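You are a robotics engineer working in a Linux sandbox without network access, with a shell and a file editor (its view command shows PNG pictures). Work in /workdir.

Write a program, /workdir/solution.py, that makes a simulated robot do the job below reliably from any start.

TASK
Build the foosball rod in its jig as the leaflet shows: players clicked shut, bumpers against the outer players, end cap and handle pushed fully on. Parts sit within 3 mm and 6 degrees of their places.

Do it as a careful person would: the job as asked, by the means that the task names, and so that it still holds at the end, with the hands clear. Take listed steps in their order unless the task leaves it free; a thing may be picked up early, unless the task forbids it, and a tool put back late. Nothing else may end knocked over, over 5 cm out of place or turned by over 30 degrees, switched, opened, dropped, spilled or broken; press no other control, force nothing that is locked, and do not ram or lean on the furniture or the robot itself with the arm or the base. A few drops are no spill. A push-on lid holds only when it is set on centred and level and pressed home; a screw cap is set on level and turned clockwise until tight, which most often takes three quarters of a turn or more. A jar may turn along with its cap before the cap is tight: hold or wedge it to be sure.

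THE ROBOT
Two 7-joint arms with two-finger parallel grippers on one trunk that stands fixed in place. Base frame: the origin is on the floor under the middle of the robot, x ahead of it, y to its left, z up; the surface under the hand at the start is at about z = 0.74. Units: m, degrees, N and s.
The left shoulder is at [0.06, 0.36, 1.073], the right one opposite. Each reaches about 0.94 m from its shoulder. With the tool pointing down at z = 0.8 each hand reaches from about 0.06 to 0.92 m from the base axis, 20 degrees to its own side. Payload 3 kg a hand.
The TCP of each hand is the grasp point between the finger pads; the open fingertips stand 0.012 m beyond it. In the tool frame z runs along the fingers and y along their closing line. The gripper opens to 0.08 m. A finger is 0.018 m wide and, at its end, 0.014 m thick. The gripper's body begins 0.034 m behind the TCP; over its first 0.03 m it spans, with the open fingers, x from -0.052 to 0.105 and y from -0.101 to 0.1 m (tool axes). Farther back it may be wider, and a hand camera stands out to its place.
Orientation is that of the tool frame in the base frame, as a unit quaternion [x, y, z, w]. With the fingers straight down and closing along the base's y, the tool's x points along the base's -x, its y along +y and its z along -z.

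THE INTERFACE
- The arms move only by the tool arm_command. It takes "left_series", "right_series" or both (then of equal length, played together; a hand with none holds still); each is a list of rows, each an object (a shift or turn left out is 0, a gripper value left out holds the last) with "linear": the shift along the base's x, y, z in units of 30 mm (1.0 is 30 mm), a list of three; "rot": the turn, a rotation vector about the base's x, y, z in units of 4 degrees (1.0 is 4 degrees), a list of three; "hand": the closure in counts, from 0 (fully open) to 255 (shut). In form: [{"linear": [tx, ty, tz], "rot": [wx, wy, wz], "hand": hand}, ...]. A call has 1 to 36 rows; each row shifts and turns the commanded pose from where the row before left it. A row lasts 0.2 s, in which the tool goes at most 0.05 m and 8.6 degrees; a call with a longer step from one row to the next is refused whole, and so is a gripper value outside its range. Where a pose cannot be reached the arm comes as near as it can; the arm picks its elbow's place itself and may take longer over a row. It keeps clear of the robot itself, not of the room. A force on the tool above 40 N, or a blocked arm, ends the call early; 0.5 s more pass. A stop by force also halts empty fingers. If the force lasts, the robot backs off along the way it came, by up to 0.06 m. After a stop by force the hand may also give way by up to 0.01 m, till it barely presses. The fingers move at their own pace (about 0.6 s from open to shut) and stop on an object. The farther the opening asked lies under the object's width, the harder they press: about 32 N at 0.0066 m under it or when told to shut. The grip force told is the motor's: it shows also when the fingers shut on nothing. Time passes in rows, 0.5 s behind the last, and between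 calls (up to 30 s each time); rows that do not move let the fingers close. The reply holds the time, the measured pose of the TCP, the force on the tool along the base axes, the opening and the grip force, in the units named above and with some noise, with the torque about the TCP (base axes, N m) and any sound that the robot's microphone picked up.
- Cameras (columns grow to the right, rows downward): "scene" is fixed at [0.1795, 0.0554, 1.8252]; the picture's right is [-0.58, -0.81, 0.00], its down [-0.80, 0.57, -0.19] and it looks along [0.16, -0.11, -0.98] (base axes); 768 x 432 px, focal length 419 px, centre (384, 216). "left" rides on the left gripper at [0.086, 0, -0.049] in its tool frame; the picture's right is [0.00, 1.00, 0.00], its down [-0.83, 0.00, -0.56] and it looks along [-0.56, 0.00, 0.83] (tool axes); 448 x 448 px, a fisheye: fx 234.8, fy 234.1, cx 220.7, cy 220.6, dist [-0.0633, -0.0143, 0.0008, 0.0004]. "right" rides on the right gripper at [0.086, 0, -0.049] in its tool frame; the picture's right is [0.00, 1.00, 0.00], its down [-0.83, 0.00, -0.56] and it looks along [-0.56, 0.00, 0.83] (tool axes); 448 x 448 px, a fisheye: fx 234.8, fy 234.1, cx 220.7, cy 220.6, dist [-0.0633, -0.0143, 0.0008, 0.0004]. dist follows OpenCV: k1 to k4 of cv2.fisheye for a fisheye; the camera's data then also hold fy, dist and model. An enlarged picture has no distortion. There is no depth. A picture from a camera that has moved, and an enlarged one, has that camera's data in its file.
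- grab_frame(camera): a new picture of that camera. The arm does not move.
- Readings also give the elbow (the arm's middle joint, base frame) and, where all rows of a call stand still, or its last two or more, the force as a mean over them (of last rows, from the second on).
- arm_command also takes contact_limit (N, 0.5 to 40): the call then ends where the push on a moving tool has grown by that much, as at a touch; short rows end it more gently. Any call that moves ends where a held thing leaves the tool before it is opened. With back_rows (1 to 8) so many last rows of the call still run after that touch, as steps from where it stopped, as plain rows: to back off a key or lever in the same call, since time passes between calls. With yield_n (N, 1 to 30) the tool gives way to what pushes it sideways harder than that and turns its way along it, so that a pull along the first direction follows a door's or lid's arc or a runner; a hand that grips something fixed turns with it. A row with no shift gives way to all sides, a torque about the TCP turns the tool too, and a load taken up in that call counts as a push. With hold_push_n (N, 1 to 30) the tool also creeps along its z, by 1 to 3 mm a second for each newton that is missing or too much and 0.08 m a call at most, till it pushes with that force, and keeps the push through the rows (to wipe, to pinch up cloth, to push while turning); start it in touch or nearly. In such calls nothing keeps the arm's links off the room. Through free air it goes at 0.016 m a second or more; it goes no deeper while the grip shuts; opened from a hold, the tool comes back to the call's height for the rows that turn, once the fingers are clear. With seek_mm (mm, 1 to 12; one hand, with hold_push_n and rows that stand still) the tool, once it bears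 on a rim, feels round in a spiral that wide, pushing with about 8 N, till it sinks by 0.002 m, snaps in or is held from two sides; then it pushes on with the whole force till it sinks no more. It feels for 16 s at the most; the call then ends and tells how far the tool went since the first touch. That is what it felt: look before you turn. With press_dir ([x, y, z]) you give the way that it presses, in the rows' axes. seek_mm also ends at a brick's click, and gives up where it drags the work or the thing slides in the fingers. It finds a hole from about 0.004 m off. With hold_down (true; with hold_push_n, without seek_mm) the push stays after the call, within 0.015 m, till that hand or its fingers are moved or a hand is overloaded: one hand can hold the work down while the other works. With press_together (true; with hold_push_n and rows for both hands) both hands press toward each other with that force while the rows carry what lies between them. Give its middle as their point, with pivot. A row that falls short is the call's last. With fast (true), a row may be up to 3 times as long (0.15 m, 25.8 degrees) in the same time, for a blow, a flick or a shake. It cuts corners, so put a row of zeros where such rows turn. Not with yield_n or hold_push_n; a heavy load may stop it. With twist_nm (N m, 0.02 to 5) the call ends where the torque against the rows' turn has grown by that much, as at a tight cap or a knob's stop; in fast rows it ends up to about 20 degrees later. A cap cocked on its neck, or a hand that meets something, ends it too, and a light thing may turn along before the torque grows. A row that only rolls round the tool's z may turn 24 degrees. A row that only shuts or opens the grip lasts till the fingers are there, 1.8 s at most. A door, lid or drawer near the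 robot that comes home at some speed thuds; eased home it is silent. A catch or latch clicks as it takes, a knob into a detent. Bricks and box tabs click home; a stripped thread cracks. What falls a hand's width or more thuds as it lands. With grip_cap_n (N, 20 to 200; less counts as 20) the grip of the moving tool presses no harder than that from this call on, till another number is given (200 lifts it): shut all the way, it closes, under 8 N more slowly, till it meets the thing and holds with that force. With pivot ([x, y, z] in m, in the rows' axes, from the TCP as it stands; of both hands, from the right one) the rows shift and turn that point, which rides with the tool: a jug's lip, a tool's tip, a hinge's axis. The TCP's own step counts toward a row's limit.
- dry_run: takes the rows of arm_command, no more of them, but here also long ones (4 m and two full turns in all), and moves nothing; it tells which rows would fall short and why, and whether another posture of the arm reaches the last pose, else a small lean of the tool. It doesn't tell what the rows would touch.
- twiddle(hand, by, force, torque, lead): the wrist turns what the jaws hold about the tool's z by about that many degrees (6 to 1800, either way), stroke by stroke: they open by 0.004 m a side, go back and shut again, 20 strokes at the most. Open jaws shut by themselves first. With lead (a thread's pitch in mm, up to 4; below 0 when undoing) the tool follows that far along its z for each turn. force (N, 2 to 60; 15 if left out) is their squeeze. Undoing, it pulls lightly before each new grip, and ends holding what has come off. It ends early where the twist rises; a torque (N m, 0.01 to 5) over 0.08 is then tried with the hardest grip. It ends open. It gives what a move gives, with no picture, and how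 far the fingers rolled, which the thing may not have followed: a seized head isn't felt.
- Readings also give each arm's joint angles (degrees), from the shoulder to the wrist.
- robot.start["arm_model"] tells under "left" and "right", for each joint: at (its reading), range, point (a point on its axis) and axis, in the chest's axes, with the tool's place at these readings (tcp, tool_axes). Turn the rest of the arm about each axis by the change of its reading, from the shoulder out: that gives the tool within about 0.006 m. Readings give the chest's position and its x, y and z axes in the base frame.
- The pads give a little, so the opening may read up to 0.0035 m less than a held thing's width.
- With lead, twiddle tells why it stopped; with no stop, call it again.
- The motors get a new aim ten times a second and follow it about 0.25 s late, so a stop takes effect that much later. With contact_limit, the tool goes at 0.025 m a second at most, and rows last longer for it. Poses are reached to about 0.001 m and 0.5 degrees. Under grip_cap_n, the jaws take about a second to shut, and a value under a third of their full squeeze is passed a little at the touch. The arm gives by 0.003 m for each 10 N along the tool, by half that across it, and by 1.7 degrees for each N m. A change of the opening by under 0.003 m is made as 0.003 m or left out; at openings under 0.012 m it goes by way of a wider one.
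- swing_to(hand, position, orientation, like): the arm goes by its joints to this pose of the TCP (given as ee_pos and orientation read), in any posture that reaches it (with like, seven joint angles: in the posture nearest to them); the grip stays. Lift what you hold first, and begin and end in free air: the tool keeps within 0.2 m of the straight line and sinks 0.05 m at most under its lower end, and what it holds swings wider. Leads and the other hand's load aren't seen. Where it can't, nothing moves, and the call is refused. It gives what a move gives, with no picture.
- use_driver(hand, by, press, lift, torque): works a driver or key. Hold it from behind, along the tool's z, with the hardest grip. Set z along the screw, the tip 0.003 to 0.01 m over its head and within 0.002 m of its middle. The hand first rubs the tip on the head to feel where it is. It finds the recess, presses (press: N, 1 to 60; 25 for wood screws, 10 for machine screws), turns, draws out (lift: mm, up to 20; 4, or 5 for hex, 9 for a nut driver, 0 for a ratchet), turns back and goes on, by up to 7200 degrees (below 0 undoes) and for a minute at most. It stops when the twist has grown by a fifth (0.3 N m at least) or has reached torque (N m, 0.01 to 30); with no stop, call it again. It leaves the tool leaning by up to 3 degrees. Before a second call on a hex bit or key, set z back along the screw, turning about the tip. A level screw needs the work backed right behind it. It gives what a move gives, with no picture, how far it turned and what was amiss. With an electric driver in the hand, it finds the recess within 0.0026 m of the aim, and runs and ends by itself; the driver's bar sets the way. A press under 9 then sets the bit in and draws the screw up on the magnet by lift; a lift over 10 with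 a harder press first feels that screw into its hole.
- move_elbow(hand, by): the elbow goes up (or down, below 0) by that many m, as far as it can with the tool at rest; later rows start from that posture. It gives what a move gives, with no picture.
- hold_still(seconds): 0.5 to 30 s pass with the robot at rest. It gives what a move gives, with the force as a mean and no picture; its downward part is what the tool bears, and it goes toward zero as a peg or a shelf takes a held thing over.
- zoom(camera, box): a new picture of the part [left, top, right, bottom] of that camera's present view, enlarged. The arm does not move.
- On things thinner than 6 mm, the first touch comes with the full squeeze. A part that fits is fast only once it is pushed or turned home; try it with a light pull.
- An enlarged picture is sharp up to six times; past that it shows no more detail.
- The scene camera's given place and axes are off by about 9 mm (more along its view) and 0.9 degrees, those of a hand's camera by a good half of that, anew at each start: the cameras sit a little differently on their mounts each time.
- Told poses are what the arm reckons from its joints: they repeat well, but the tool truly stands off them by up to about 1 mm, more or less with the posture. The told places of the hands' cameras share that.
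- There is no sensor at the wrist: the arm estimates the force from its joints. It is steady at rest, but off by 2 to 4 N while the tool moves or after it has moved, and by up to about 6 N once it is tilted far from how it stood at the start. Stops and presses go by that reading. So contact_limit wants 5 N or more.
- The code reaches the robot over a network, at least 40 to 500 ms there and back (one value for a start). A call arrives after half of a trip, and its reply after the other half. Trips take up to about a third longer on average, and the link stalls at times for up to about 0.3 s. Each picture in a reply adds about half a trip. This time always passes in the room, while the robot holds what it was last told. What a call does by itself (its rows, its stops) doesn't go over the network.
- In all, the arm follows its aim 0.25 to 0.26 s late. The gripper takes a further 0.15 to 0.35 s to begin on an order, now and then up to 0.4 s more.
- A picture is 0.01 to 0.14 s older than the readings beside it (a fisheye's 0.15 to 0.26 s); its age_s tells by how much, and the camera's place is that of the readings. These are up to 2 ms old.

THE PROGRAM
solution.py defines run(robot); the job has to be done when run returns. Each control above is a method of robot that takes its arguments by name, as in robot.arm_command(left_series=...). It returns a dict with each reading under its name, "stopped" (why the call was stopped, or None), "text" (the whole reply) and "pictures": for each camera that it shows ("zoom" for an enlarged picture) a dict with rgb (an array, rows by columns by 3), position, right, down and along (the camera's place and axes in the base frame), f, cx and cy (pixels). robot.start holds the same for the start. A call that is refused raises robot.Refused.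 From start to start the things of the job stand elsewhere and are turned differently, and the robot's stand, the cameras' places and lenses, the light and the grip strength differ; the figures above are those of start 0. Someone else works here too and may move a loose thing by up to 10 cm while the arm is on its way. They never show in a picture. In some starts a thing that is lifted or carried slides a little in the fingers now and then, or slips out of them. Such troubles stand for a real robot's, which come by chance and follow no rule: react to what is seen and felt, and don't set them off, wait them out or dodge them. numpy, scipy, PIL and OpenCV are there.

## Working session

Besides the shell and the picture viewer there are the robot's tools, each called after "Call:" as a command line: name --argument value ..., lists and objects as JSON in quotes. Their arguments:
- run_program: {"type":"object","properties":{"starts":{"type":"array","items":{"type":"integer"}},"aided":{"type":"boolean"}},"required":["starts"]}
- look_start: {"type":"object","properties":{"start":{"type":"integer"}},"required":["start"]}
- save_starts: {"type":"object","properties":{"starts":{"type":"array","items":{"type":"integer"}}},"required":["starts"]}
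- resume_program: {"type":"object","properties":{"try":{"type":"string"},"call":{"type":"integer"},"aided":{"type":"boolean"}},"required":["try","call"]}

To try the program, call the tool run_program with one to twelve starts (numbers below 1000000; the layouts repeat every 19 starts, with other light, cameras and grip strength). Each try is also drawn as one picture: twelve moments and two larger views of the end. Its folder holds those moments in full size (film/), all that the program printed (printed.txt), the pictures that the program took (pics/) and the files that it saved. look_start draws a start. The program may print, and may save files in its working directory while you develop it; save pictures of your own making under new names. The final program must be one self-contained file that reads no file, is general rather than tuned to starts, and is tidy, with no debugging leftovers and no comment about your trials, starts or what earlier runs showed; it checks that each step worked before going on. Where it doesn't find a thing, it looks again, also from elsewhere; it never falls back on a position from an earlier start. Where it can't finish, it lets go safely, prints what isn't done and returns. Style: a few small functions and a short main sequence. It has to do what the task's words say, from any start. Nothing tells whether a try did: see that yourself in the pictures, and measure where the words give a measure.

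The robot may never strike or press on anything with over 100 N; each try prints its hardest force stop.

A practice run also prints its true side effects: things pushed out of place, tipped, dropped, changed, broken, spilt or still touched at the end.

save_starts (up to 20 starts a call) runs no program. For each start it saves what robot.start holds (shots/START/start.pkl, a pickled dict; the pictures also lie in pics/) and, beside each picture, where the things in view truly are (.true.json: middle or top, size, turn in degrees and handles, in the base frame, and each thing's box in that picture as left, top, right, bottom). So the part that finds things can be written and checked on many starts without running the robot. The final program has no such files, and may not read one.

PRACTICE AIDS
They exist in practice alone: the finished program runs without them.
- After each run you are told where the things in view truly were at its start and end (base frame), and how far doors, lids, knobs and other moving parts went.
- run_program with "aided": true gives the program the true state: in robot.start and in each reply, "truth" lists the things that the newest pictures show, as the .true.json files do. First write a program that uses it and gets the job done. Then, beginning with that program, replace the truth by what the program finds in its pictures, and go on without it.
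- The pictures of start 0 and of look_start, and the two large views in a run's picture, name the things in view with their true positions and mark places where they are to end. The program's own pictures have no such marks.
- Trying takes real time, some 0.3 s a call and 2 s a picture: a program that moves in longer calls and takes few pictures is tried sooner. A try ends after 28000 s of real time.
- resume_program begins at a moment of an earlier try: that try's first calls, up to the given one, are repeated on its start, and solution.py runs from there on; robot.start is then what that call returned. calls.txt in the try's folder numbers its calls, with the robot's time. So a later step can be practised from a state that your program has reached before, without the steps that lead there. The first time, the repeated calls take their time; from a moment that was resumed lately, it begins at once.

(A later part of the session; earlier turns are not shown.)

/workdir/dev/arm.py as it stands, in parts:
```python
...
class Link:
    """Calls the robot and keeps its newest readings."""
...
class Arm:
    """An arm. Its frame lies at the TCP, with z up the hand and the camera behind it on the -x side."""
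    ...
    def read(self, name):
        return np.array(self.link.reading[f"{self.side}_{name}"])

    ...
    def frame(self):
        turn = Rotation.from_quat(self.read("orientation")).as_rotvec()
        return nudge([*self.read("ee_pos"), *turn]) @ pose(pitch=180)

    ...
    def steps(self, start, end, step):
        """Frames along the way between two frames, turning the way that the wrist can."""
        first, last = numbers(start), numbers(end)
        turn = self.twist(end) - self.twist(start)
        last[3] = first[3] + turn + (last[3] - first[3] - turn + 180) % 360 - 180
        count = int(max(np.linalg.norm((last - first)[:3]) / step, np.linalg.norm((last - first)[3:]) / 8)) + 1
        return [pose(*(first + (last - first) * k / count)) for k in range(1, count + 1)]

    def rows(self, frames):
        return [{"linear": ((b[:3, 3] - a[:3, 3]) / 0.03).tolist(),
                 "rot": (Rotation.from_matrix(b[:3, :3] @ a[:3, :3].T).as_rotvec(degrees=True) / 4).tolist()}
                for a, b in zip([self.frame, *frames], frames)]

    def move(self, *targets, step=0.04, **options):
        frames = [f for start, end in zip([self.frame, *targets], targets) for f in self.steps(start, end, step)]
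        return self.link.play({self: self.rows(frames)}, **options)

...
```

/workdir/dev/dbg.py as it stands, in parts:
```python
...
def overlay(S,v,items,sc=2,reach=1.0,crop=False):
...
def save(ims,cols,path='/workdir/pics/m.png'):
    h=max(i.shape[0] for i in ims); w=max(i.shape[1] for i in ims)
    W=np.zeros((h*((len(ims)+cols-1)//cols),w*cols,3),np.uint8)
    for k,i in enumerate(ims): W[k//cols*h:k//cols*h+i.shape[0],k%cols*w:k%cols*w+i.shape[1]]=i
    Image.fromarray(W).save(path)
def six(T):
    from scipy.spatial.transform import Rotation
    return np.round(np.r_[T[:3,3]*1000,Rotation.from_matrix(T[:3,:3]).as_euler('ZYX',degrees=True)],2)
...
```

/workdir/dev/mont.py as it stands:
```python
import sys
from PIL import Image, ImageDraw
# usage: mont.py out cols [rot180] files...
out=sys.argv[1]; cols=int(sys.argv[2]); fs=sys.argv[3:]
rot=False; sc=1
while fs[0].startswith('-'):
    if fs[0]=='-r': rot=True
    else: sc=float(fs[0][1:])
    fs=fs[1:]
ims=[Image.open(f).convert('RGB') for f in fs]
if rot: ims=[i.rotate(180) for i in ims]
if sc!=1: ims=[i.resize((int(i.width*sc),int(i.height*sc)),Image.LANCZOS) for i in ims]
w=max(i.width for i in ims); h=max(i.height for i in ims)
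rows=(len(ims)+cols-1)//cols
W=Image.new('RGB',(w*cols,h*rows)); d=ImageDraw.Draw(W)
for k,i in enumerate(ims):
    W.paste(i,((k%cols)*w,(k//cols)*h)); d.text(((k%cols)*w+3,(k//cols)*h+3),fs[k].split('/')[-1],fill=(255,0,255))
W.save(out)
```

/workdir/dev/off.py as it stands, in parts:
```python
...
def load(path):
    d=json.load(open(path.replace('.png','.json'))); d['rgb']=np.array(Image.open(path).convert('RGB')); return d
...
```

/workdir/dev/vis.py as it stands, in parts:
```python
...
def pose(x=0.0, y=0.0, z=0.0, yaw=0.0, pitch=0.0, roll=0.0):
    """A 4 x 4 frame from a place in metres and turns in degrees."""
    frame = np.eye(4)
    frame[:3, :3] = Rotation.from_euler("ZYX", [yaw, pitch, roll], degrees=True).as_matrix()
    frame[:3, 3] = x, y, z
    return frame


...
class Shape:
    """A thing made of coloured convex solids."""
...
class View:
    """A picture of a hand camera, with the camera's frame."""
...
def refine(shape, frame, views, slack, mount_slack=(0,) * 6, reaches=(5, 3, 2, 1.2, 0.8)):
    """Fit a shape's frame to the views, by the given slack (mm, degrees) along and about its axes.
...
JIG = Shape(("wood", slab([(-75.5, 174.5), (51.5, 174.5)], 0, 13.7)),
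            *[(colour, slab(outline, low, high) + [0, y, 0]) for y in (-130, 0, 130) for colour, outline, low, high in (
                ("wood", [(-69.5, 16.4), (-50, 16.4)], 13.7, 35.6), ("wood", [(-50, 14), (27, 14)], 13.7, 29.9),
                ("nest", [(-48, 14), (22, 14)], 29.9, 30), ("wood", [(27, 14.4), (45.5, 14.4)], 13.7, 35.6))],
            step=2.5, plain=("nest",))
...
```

Call:
run_program --starts '[0,11,14]'

```text
start 0: the program ran to its end; ended at 48 s after 35 calls; force stops 0; side effects: none; picture: runs/008_start0/film.png
truly, at the start (base frame, m): player back middle [0.372, 0.227, 0.748], turned -76.0 degrees; player back middle [0.554, 0.283, 0.748], turned 89.0 degrees; player back middle [0.402, 0.117, 0.748], turned 98.0 degrees; steel rod middle [0.625, -0.127, 0.768], turned 3.0 degrees; rubber bumper middle [0.523, 0.117, 0.757], turned 95.0 degrees; rubber bumper middle [0.526, -0.379, 0.757], turned 9.0 degrees; end cap middle [0.516, 0.203, 0.756], turned -85.0 degrees; striped player front middle [0.438, -0.432, 0.745], turned -66.0 degrees; striped player front middle [0.384, -0.354, 0.745], turned -79.0 degrees; striped player front middle [0.447, -0.56, 0.745], turned -161.0 degrees; rod handle middle [0.543, -0.48, 0.76], turned 100.0 degrees; short parts rest middle [0.52, 0.161, 0.744], turned -85.0 degrees; rod rest middle [0.625, -0.127, 0.754], turned -87.0 degrees; long parts rest middle [0.538, -0.448, 0.744], turned -81.0 degrees; lid middle [0.97, 0.39, 0.893], turned -80.0 degrees; leaflet middle [0.803, -0.09, 0.873], turned -97.0 degrees
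truly, at the end (base frame, m): player back middle [0.372, 0.227, 0.748], turned -76.0 degrees; player back middle [0.554, 0.283, 0.748], turned 89.0 degrees; player back middle [0.402, 0.117, 0.748], turned 98.0 degrees; steel rod middle [0.625, -0.127, 0.768], turned 3.0 degrees; rubber bumper middle [0.523, 0.117, 0.757], turned 95.0 degrees; rubber bumper middle [0.526, -0.379, 0.757], turned 9.0 degrees; end cap middle [0.516, 0.203, 0.756], turned -85.0 degrees; striped player front middle [0.438, -0.432, 0.745], turned -66.0 degrees; striped player front middle [0.384, -0.354, 0.745], turned -79.0 degrees; striped player front middle [0.447, -0.56, 0.745], turned -161.0 degrees; rod handle middle [0.543, -0.48, 0.76], turned 100.0 degrees; long parts rest middle [0.538, -0.448, 0.744], turned -81.0 degrees; short parts rest middle [0.52, 0.161, 0.744], turned -85.0 degrees
[ 0.50813348 -0.14787445  0.74349178 -0.10805347  0.          0.        ] 0.8570267581721093
None (np.float64(1.3696649076239615), np.float64(0.15686344677201833))
None (np.float64(1.33482684387897), np.float64(0.312880158035007))
None (np.float64(86.9264086785473), np.float64(11.373226807778577))
None (np.float64(0.9230304622164954), np.float64(0.4861678937314764))
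None (np.float64(1.0938796213251885), np.float64(0.4994153431405191))
None (np.float64(0.9455367169685607), np.float64(0.3763103447505633))
left [ 0.5096 -0.1499  0.7407 -0.061   0.      0.    ] 0.84893222683277 [-0.0006 -0.0063 -0.001   0.0378  0.0166 -0.434 ]
None (np.float64(0.8634178956657532), np.float64(0.11665811205419262))
None (np.float64(0.959914773005538), np.float64(0.38670742269024505))
None (np.float64(1.7023824591476957), np.float64(0.1426151747321356))
None (np.float64(0.6107095875852453), np.float64(0.2676603207023172))
None (np.float64(0.7358307960477711), np.float64(0.26079648649647863))
None (np.float64(1.420529361588959), np.float64(0.4724704243488021))
None (np.float64(1.1695536220130027), np.float64(0.6680238446160763))
None (np.float64(0.8587496197113657), np.float64(0.22926122300135013))
right [ 0.5096 -0.1505  0.7389 -0.0049  0.      0.    ] 0.8340656441746825 [ 0.0019 -0.0015  0.0018 -0.4402 -0.4685 -0.3323]
None (np.float64(1.0546665826544552), np.float64(0.21101547638937257))
None (np.float64(0.8702865857190913), np.float64(0.18611142744872566))

start 11: the program ran to its end; ended at 51 s after 35 calls; force stops 0; side effects: none; picture: runs/008_start11/film.png
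truly, at the start (base frame, m): player back middle [0.386, -0.246, 0.748], turned 40.0 degrees; player back middle [0.381, -0.074, 0.748], turned 4.0 degrees; player back middle [0.649, 0.119, 0.748], turned 134.0 degrees; steel rod middle [0.66, -0.206, 0.768], turned 4.0 degrees; rubber bumper middle [0.504, 0.119, 0.757], turned 109.0 degrees; rubber bumper middle [0.553, -0.434, 0.757], turned -6.0 degrees; end cap middle [0.475, 0.201, 0.756], turned -71.0 degrees; striped player front middle [0.44, -0.47, 0.745], turned -131.0 degrees; striped player front middle [0.399, -0.652, 0.745], turned -107.0 degrees; striped player front middle [0.77, -0.448, 0.745], turned -93.0 degrees; rod handle middle [0.542, -0.536, 0.76], turned 85.0 degrees; long parts rest middle [0.546, -0.504, 0.744], turned -96.0 degrees; short parts rest middle [0.489, 0.161, 0.744], turned -71.0 degrees; rod rest middle [0.661, -0.206, 0.754], turned -86.0 degrees; leaflet middle [0.859, -0.093, 0.873], turned -101.0 degrees
truly, at the end (base frame, m): player back middle [0.386, -0.246, 0.748], turned 40.0 degrees; player back middle [0.381, -0.074, 0.748], turned 4.0 degrees; player back middle [0.649, 0.119, 0.748], turned 134.0 degrees; steel rod middle [0.66, -0.206, 0.768], turned 4.0 degrees; rubber bumper middle [0.504, 0.119, 0.757], turned 109.0 degrees; rubber bumper middle [0.553, -0.434, 0.757], turned -6.0 degrees; end cap middle [0.475, 0.201, 0.756], turned -71.0 degrees; striped player front middle [0.44, -0.47, 0.745], turned -131.0 degrees; striped player front middle [0.399, -0.652, 0.745], turned -107.0 degrees; striped player front middle [0.77, -0.448, 0.745], turned -93.0 degrees; rod handle middle [0.542, -0.536, 0.76], turned 85.0 degrees; short parts rest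 middle [0.489, 0.161, 0.744], turned -71.0 degrees; long parts rest middle [0.546, -0.504, 0.744], turned -96.0 degrees
[ 0.51042072 -0.20082948  0.73829866 -0.06905614  0.          0.        ] 0.8160422814634019
None (np.float64(1.5967724425236534), np.float64(0.1352153265783237))
None (np.float64(0.47937368133789954), np.float64(0.45044542130816784))
None (np.float64(123.30827923059826), np.float64(15.648790163307424))
None (np.float64(1.174576865992779), np.float64(0.2562340885739303))
None (np.float64(12.897589541518782), np.float64(2.4770132486695693))
None (np.float64(1.2502226334157847), np.float64(0.3449816229507472))
left [ 0.5096 -0.1989  0.7381 -0.0856  0.      0.    ] 0.7759844163767227 [ 0.0021 -0.001  -0.0074 -0.4741 -0.5827 -0.1544]
None (np.float64(0.5648404125927822), np.float64(0.39225367044825593))
None (np.float64(0.5767097722508031), np.float64(0.17720204599279057))
None (np.float64(0.5099225631740909), np.float64(0.4787335402992198))
None (np.float64(0.9349850073314817), np.float64(0.27718421449217767))
None (np.float64(1.1835265129167423), np.float64(0.21530919660544393))
None (np.float64(0.9510267712402857), np.float64(0.34377364576000224))
None (np.float64(1.271036280067269), np.float64(0.48157626841833856))
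None (np.float64(0.7771915086108276), np.float64(0.3564570423129659))
right [ 0.51   -0.199   0.7382  0.3049  0.      0.    ] 0.7364558071981653 [ 0.0009  0.0006 -0.0015 -0.3513 -0.0124 -0.1549]
None (np.float64(0.7625125644990116), np.float64(0.35578107311484564))
None (np.float64(1.117199377853592), np.float64(0.11665811205419262))

start 14: the program ran to its end; ended at 48 s after 35 calls; force stops 0; side effects: none; picture: runs/008_start14/film.png
truly, at the start (base frame, m): player back middle [0.558, 0.305, 0.748], turned 13.0 degrees; player back middle [0.739, 0.17, 0.748], turned 101.0 degrees; player back middle [0.41, -0.1, 0.748], turned 32.0 degrees; steel rod middle [0.728, -0.1, 0.768], turned 2.0 degrees; rubber bumper middle [0.514, 0.105, 0.757], turned 72.0 degrees; rubber bumper middle [0.609, -0.412, 0.757], turned -3.0 degrees; end cap middle [0.54, 0.188, 0.756], turned -108.0 degrees; striped player front middle [0.451, -0.434, 0.745], turned 71.0 degrees; striped player front middle [0.726, -0.439, 0.745], turned -24.0 degrees; striped player front middle [0.466, -0.598, 0.745], turned 137.0 degrees; rod handle middle [0.604, -0.514, 0.76], turned 88.0 degrees; long parts rest middle [0.606, -0.482, 0.744], turned -93.0 degrees; short parts rest middle [0.528, 0.148, 0.744], turned -108.0 degrees; rod rest middle [0.729, -0.1, 0.754], turned -88.0 degrees; leaflet middle [0.917, -0.188, 0.873], turned -88.0 degrees
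truly, at the end (base frame, m): player back middle [0.558, 0.305, 0.748], turned 13.0 degrees; player back middle [0.739, 0.17, 0.748], turned 101.0 degrees; player back middle [0.41, -0.1, 0.748], turned 32.0 degrees; steel rod middle [0.728, -0.1, 0.768], turned 2.0 degrees; rubber bumper middle [0.514, 0.105, 0.757], turned 72.0 degrees; rubber bumper middle [0.609, -0.412, 0.757], turned -3.0 degrees; end cap middle [0.54, 0.188, 0.756], turned -108.0 degrees; striped player front middle [0.451, -0.434, 0.745], turned 71.0 degrees; striped player front middle [0.726, -0.439, 0.745], turned -24.0 degrees; striped player front middle [0.466, -0.598, 0.745], turned 137.0 degrees; rod handle middle [0.604, -0.514, 0.76], turned 88.0 degrees; long parts rest middle [0.606, -0.482, 0.744], turned -93.0 degrees; short parts rest middle [0.528, 0.148, 0.744], turned -108.0 degrees
[ 0.56466349 -0.15058795  0.73932137 -0.15543134  0.          0.        ] 0.8256406459670896
None (np.float64(1.0589739849204487), np.float64(0.3579911030752022))
None (np.float64(1.2690702068103146), np.float64(0.7261899526190551))
None (np.float64(117.46438220528016), np.float64(15.369240232255555))
None (np.float64(1.2858690201312433), np.float64(0.16205682887045078))
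None (np.float64(29.838703836222912), np.float64(6.211931142073676))
None (np.float64(1.2225277590044776), np.float64(0.6604629720982278))
left [ 0.5602 -0.1498  0.744  -0.3725  0.      0.    ] 0.7724509804545323 [ 0.0019 -0.0026 -0.0075 -0.2127 -0.2462 -0.6394]
None (np.float64(1.3486295090579508), np.float64(0.4729703432174577))
None (np.float64(2.799295261384093), np.float64(0.02186839942799174))
None (np.float64(1.8664481718112746), np.float64(0.263890056732417))
None (np.float64(1.1970389920430278), np.float64(0.4590441204983815))
None (np.float64(1.5367854223871573), np.float64(0.43531792766786287))
None (np.float64(1.1229888409101116), np.float64(0.3437736457600286))
None (np.float64(0.3769618880705832), np.float64(0.6169626434772291))
None (np.float64(1.10795596989471), np.float64(0.5615461742022777))
right [ 0.5601 -0.1494  0.7409 -0.2729  0.      0.    ] 0.8338951798494676 [ 0.0025 -0.0013 -0.0053 -0.0713 -0.1189  0.0779]
None (np.float64(0.4132580009195992), np.float64(0.2721058369209058))
None (np.float64(0.583355996008906), np.float64(0.3444642079543914))
```

```bash
cd /workdir && python - <<'EOF'
import pickle,numpy as np
s=pickle.load(open('shots/0/start.pkl','rb'))
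m=s['arm_model']['left']
print(m if not isinstance(m,dict) else {k:v for k,v in m.items()})
for i in range(19):
    s=pickle.load(open(f'shots/{i}/start.pkl','rb')); print(i,s['chest position'],s['left_elbow'],s['left_joint angles'])
EOF
cat > dev/exp2.py <<'EOF'


def run(robot):
    link = Link(robot)
    left, right = Arm(link, "left"), Arm(link, "right")
    right.move(pose(0.35, -0.62, 0.98))
    left.move(pose(0.45, 0.0, 0.9))
    for z in (0.79, 0.83):
      for yaw, pitch in ((0, 0), (-179, 0), (0, -15), (-90, 0)):
        for az in (-56, -45, -30):
            lo, hi = 0.7, 0.95
            for _ in range(5):
                r = (lo + hi) / 2
                t = pose(0.06 + r * np.cos(np.radians(az)), 0.36 + r * np.sin(np.radians(az)), z, yaw, pitch)
                text = robot.dry_run(left_series=left.rows(left.steps(left.frame, t, 0.04)))["text"]
                if "every row is in reach" in text: lo = r
                else: hi = r; why = text
            print(z, yaw, pitch, az, round(lo, 3))
    print(why)
EOF
cat dev/vis.py dev/arm.py dev/exp2.py > solution.py
```

```text
{'at': [9.06, 12.1, 4.89, 105.27, -1.17, 62.68, 14.36], 'range': [[-164.0, 164.0], [-99.0, 99.0], [-164.0, 164.0], [6.0, 174.0], [-164.0, 164.0], [-33.0, 179.0], [-209.0, 119.0]], 'point': [[0.06, 0.36, 0.0], [0.06, 0.36, 0.0], [0.1254, 0.3496, 0.309], [0.2037, 0.33, 0.2918], [0.5712, 0.2375, 0.1888], [0.5712, 0.2375, 0.1888], [0.6565, 0.2157, 0.0818]], 'axis': [[0.0, 0.0, -1.0], [0.1575, 0.9875, 0.0], [-0.2069, 0.033, -0.9778], [0.2391, 0.9708, -0.0178], [-0.8607, 0.2204, 0.4589], [0.2483, 0.9687, 0.0003], [-0.0001, -0.0003, 1.0]], 'slides': [False, False, False, False, False, False, False], 'tcp': [0.6565, 0.2158, -0.0182], 'tool_axes': [[-1.0, 0.0004, -0.0001], [0.0004, 1.0, 0.0003],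 [0.0001, 0.0003, -1.0]]}
0 [0.0002, 0.0, 1.0732] [0.204, 0.3301, 1.3649] [9.1, 12.1, 4.9, 105.3, -1.2, 62.7, 14.4]
1 [0.0002, 0.0, 1.0729] [0.1131, 0.353, 1.3949] [4.3, -5.2, 1.8, 123.2, 0.2, 62.1, 6.0]
2 [-0.0, 0.0, 1.073] [0.1502, 0.3, 1.3811] [27.9, 4.7, 7.7, 117.0, -0.7, 58.4, 35.9]
3 [0.0001, -0.0001, 1.073] [0.157, 0.3311, 1.384] [12.7, 3.4, 4.7, 125.0, -0.3, 51.6, 17.6]
4 [-0.0001, 0.0001, 1.073] [0.1488, 0.3078, 1.383] [25.3, 3.8, 6.2, 126.1, -0.5, 50.1, 32.0]
5 [-0.0, -0.0001, 1.073] [0.131, 0.344, 1.3909] [4.8, -1.7, 7.2, 117.7, 0.2, 64.0, 11.9]
6 [-0.0, -0.0001, 1.0729] [0.052, 0.3488, 1.3991] [31.6, -14.6, 9.4, 134.2, 2.7, 60.3, 39.4]
7 [0.0001, 0.0001, 1.0731] [0.0981, 0.364, 1.397] [-3.4, -7.9, -1.3, 127.5, -0.2, 60.4, -4.5]
8 [0.0002, 0.0002, 1.0732] [0.0981, 0.345, 1.3971] [11.6, -7.6, 4.8, 135.8, 0.8, 51.7, 15.9]
9 [-0.0, -0.0, 1.0731] [0.11, 0.341, 1.395] [13.1, -5.3, 4.8, 125.8, 0.5, 59.5, 17.6]
10 [0.0, -0.0001, 1.0729] [0.133, 0.3431, 1.391] [5.2, -1.5, 7.4, 120.4, 0.2, 61.0, 12.5]
11 [-0.0003, 0.0, 1.0731] [0.1458, 0.3009, 1.3831] [28.2, 4.0, 7.8, 110.3, -0.6, 65.8, 36.2]
12 [-0.0, -0.0001, 1.073] [0.1691, 0.3149, 1.3779] [19.0, 6.6, 5.0, 122.4, -0.8, 51.0, 24.4]
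13 [-0.0, 0.0, 1.0728] [0.0001, 0.3568, 1.3941] [5.8, -25.0, 6.2, 154.9, 3.4, 50.1, 9.2]
14 [0.0, 0.0, 1.0731] [0.154, 0.3168, 1.3828] [20.5, 3.9, 4.7, 110.8, -0.3, 65.3, 25.4]
15 [0.0, 0.0001, 1.073] [0.177, 0.2848, 1.3681] [28.9, 10.7, 6.5, 101.0, -1.3, 68.3, 35.8]
16 [0.0, -0.0001, 1.073] [0.0979, 0.3429, 1.3968] [15.2, -7.3, 4.7, 130.3, 0.7, 57.0, 19.4]
17 [0.0002, -0.0001, 1.073] [0.149, 0.3129, 1.384] [21.7, 3.3, 7.3, 123.0, -0.5, 53.7, 29.2]
18 [0.0001, -0.0, 1.073] [0.1801, 0.323, 1.3752] [12.1, 8.0, 7.4, 110.3, -1.2, 61.9, 19.9]
```

Call:
run_program --starts '[18]'

```text
start 18: the program ran to its end; ended at 18 s after 122 calls; force stops 0; side effects: none; picture: runs/009_start18/film.png
truly, at the start (base frame, m): player back middle [0.442, 0.089, 0.748], turned 52.0 degrees; player back middle [0.59, 0.313, 0.748], turned -47.0 degrees; player back middle [0.783, 0.215, 0.748], turned 153.0 degrees; steel rod middle [0.747, -0.087, 0.768], turned -5.0 degrees; rubber bumper middle [0.564, 0.09, 0.757], turned 65.0 degrees; rubber bumper middle [0.589, -0.394, 0.757], turned 12.0 degrees; end cap middle [0.601, 0.168, 0.756], turned -115.0 degrees; striped player front middle [0.496, -0.323, 0.745], turned 174.0 degrees; striped player front middle [0.494, -0.54, 0.745], turned 139.0 degrees; striped player front middle [0.486, -0.169, 0.745], turned -11.0 degrees; rod handle middle [0.611, -0.494, 0.76], turned 103.0 degrees; short parts rest middle [0.583, 0.131, 0.744], turned -115.0 degrees; long parts rest middle [0.605, -0.463, 0.744], turned -78.0 degrees; rod rest middle [0.747, -0.087, 0.754], turned -95.0 degrees
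truly, at the end (base frame, m): player back middle [0.442, 0.089, 0.748], turned 52.0 degrees; player back middle [0.59, 0.313, 0.748], turned -47.0 degrees; player back middle [0.783, 0.215, 0.748], turned 153.0 degrees; steel rod middle [0.747, -0.087, 0.768], turned -5.0 degrees; rubber bumper middle [0.564, 0.09, 0.757], turned 65.0 degrees; rubber bumper middle [0.589, -0.394, 0.757], turned 12.0 degrees; end cap middle [0.601, 0.168, 0.756], turned -115.0 degrees; striped player front middle [0.496, -0.323, 0.745], turned 174.0 degrees; striped player front middle [0.494, -0.54, 0.745], turned 139.0 degrees; striped player front middle [0.486, -0.169, 0.745], turned -11.0 degrees; rod handle middle [0.611, -0.494, 0.76], turned 103.0 degrees; short parts rest middle [0.583, 0.131, 0.744], turned -115.0 degrees; rod rest middle [0.747, -0.087, 0.754], turned -95.0 degrees; long parts rest middle [0.605, -0.463, 0.744], turned -78.0 degrees
0.79 0 0 -56 0.802
0.79 0 0 -45 0.802
0.79 0 0 -30 0.802
0.79 -179 0 -56 0.802
0.79 -179 0 -45 0.802
0.79 -179 0 -30 0.802
0.79 0 -15 -56 0.825
0.79 0 -15 -45 0.833
0.79 0 -15 -30 0.841
0.79 -90 0 -56 0.802
0.79 -90 0 -45 0.802
0.79 -90 0 -30 0.802
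0.83 0 0 -56 0.809
0.83 0 0 -45 0.802
0.83 0 0 -30 0.802
0.83 -179 0 -56 0.802
0.83 -179 0 -45 0.802
0.83 -179 0 -30 0.802
0.83 0 -15 -56 0.833
0.83 0 -15 -45 0.841
0.83 0 -15 -30 0.848
0.83 -90 0 -56 0.802
0.83 -90 0 -45 0.802
0.83 -90 0 -30 0.802
left hand would fall short: row 12 (row 12: the arm is stretched; short by 0.005 m and 1.0 degrees; no clear posture reaches the last pose from here; it does with the tool turned by [0.0, -30.0, 0.0] degrees about the base axes)
```

```bash
cd /workdir
ls runs/008_start0 runs/008_start0/pics | head -40; python dev/mont.py pics/m.png 4 $(ls runs/008_start14/pics/*.png | grep -v 000_)
```

```text
runs/008_start0:
calls.txt
film
film.png
pics
printed.txt
solution.py
survey.pkl

runs/008_start0/pics:
000_left.json
000_left.png
000_right.json
000_right.png
000_scene.json
000_scene.png
004_left.json
004_left.png
006_left.json
006_left.png
009_left.json
009_left.png
011_left.json
011_left.png
013_left.json
013_left.png
016_left.json
016_left.png
018_left.json
018_left.png
021_left.json
021_left.png
025_right.json
025_right.png
027_right.json
027_right.png
029_right.json
029_right.png
032_right.json
032_right.png
```

View /workdir/pics/m.png

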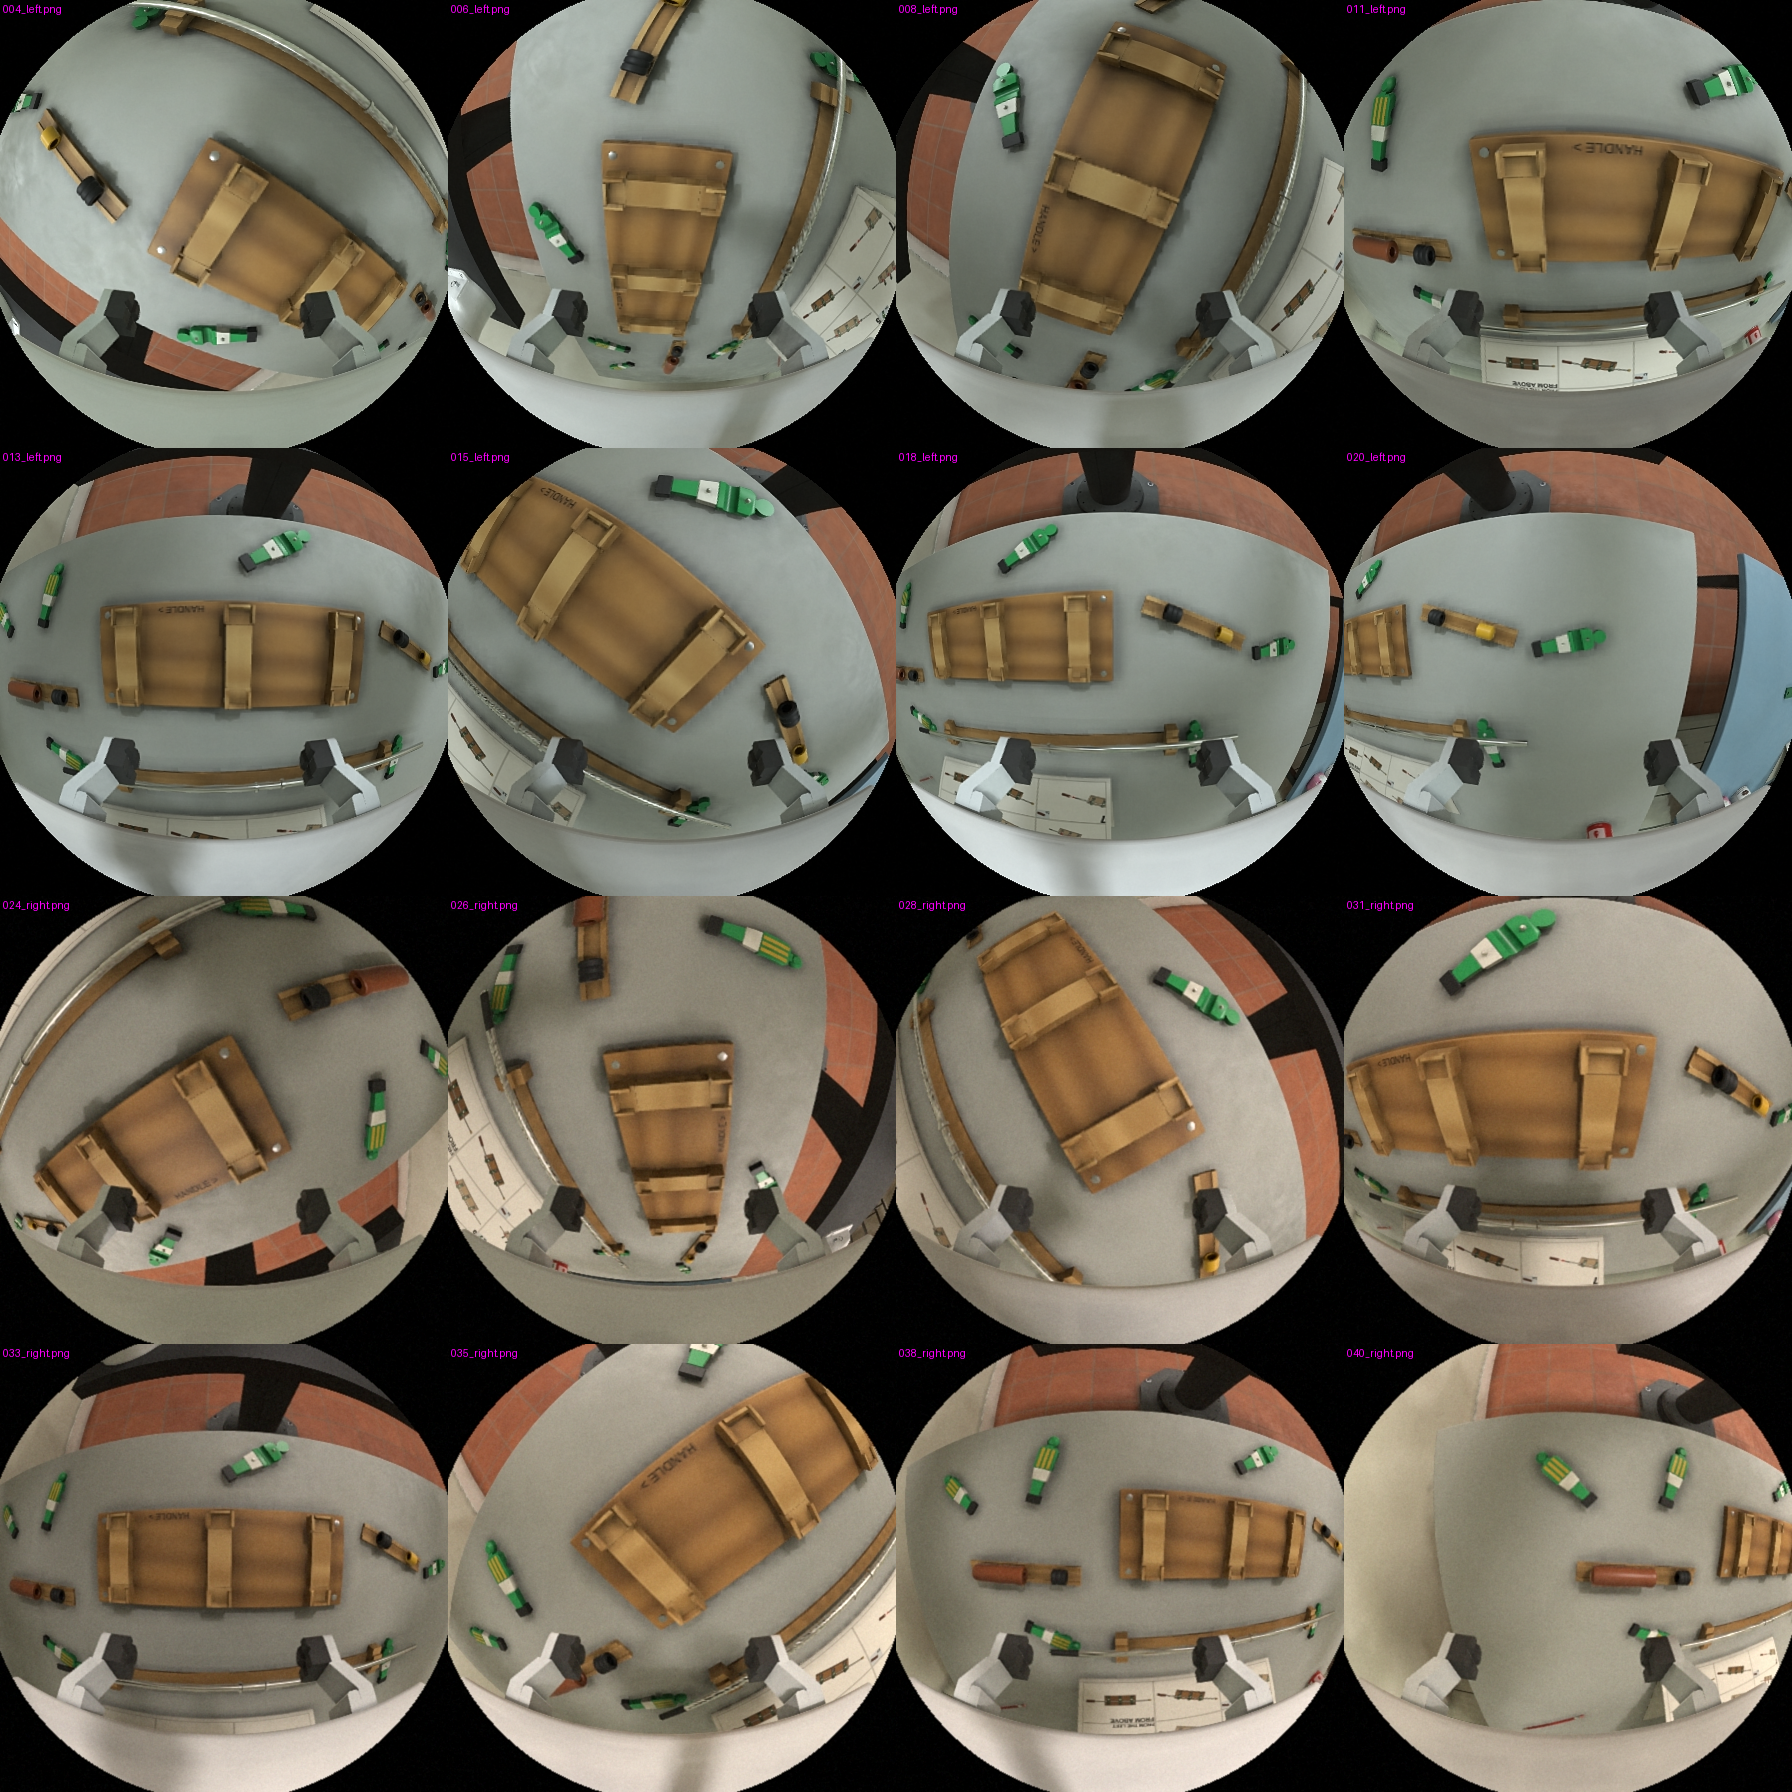

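```bash
cd /workdir && python - <<'EOF'
import sys; sys.path.insert(0,'dev')
from dbg import *
ims=[]
for f,box in (('runs/008_start14/pics/013_left.png',(40,270,160,390)),('runs/008_start14/pics/013_left.png',(285,270,405,390)),('runs/008_start14/pics/006_left.png',(140,0,260,120)),('runs/008_start14/pics/024_right.png',(270,40,410,180)),('runs/008_start14/pics/018_left.png',(235,115,355,235)),('runs/008_start14/pics/040_right.png',(225,170,365,310))):
    im=np.array(Image.open(f).convert('RGB').crop(box).resize((500,500),Image.BICUBIC)); ims.append(im)
save(ims,3)
EOF
```

```text
(no output)
```

View /workdir/pics/m.png

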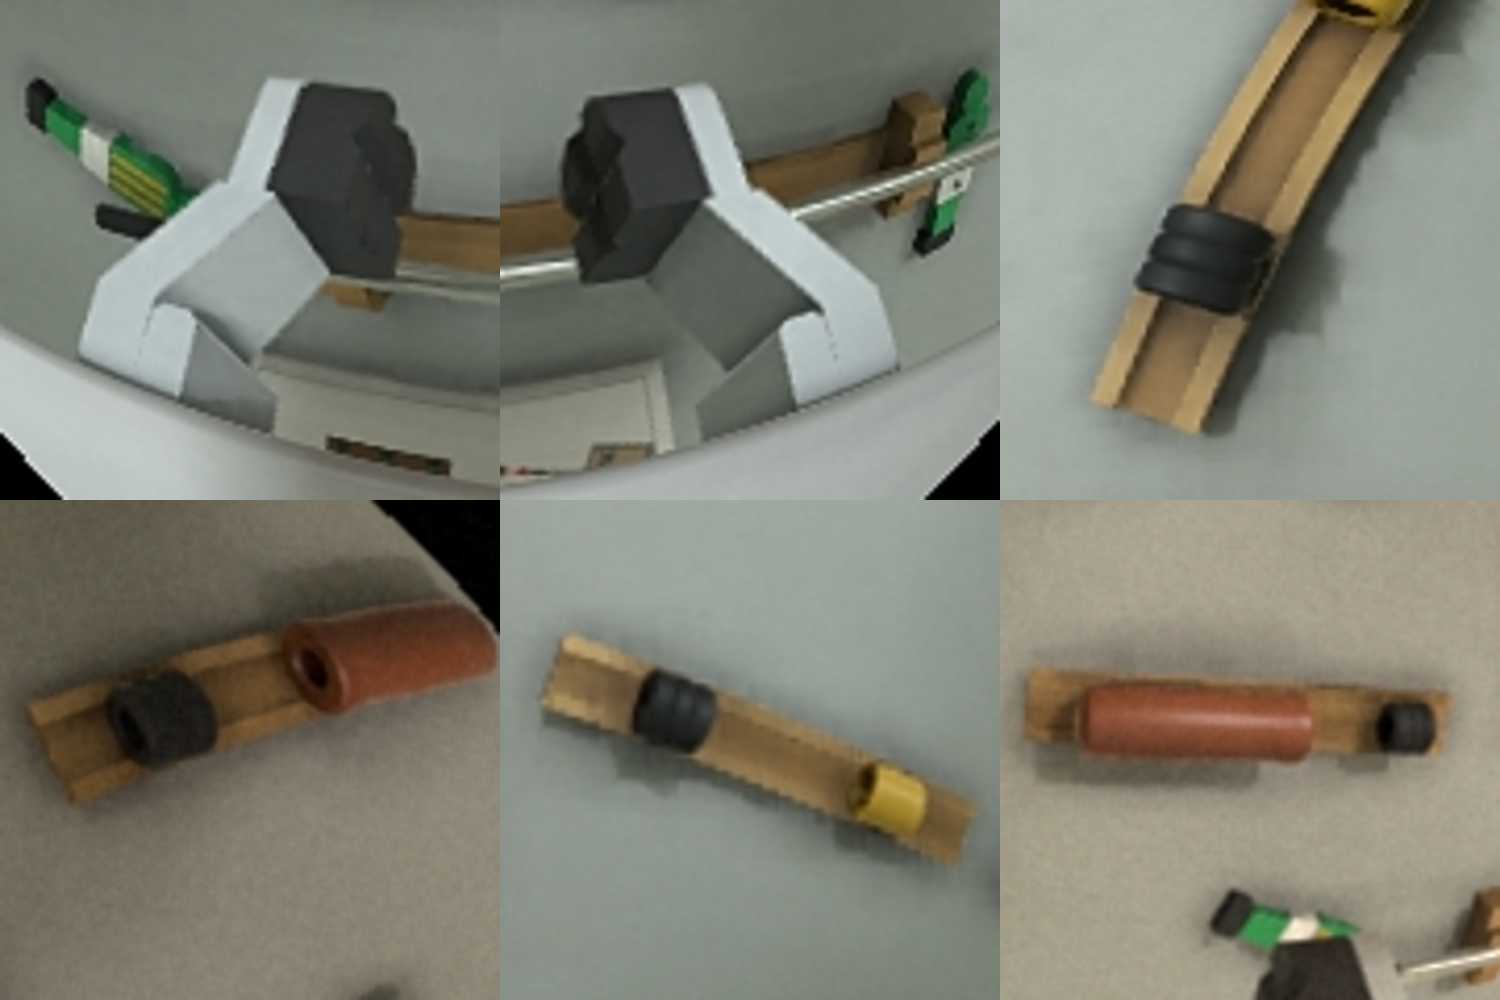

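```bash
cd /workdir && cat > dev/t1.py <<'EOF'
from dbg import *
exec(open('/workdir/dev/vis.py').read()+open('/workdir/dev/arm.py').read())
import types; S=types.SimpleNamespace(**globals())
def box(x0,x1,y0,y1,z0,z1): return np.array([(x,y,z) for x in (x0,x1) for y in (y0,y1) for z in (z0,z1)],float)
PADS=Shape(*[('black',box(-9,9,s*40,s*50.5,-12,6.5)) for s in (-1,1)],step=1)
NOM=np.eye(4); NOM[:3,:3]=np.array([[0,1,0],[.8268,0,.5625],[.5625,0,-.8268]]).T; NOM[:3,3]=[-.086,0,.049]
ims=[]
for st in (0,11,14):
    d=pickle.load(open(f'/workdir/runs/008_start{st}/survey.pkl','rb'))
    for h in d:
        j,m,L=d[h]
        for zs in (3,0):
            views=[View(l,m) for l in L]; M=m; J=j.copy()
            if zs==0: J[2,3]=.74
            for reaches in ((6,4,3),(3,2,1.2,.8),(1.2,.8,.8)):
                J,q,mm=refine(JIG,J,views,(20,20,zs,0,0,3),(5,5,5,.6,.6,.6),reaches); M=M@mm
                for v in views: v.frame=v.frame@mm
            for v in views: v.frame=NOM@M
            P,q2,_=refine(PADS,np.eye(4),views,(5,5,5,0,0,0))
            print(st,h,zs,six(J)[:4],round(q,2),six(M),'pads',six(P)[:3],round(q2,2))
        ims.append(overlay(S,views[4],[(PADS,P)],3)[780:1200,100:1250])
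save(ims,2)
EOF
cd dev && python t1.py
```

```text
0 left 3 [ 509.58 -149.88  740.79   -0.1 ] 0.86 [-0.44 -6.16 -1.2   0.09 -0.02 -0.41] pads [ 2.19  1.02 -0.9 ] 0.47
0 left 0 [ 509.57 -149.88  740.     -0.1 ] 0.86 [-0.42 -6.66 -0.47  0.08 -0.03 -0.45] pads [ 2.21  1.04 -1.73] 0.47
0 right 3 [ 509.58 -150.47  738.62    0.04] 0.85 [ 2.1  -1.67  2.23 -0.49 -0.52 -0.35] pads [ 2.25  1.01 -2.69] 0.45
0 right 0 [ 509.71 -150.49  740.     -0.04] 0.84 [ 2.09 -1.03  0.88 -0.46 -0.52 -0.32] pads [ 1.97  0.97 -1.28] 0.45
11 left 3 [ 509.56 -198.84  737.94   -0.03] 0.79 [ 2.35 -1.08 -7.38 -0.5  -0.65 -0.17] pads [ 2.36  0.82 -3.87] 0.4
11 left 0 [ 509.51 -198.86  740.     -0.07] 0.79 [ 2.33  0.05 -9.28 -0.47 -0.65 -0.09] pads [ 2.17  0.78 -1.77] 0.4
11 right 3 [ 510.03 -199.06  738.33    0.24] 0.75 [ 0.79  0.65 -1.6  -0.3   0.   -0.18] pads [ 2.58  0.18 -4.25] 0.43
11 right 0 [ 510.19 -199.12  740.      0.21] 0.74 [ 0.91  1.57 -3.11 -0.26 -0.03 -0.12] pads [ 2.44  0.2  -2.55] 0.46
14 left 3 [ 560.46 -149.77  742.62   -0.08] 0.79 [ 1.24 -3.22 -5.92 -0.53 -0.13 -0.79] pads [-0.43  0.97  0.  ] 0.42
14 left 0 [ 560.63 -149.74  740.      0.  ] 0.79 [ 1.19 -4.49 -3.51 -0.57 -0.11 -0.87] pads [-0.06  0.99 -2.55] 0.43
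14 right 3 [ 560.17 -149.34  740.8    -0.13] 0.85 [ 2.81 -1.18 -5.17 -0.24 -0.17  0.13] pads [ 1.82  0.48 -1.47] 0.42
14 right 0 [ 560.1  -149.35  740.     -0.11] 0.85 [ 2.74 -1.58 -4.39 -0.26 -0.15  0.1 ] pads [ 1.96  0.46 -2.3 ] 0.42
```

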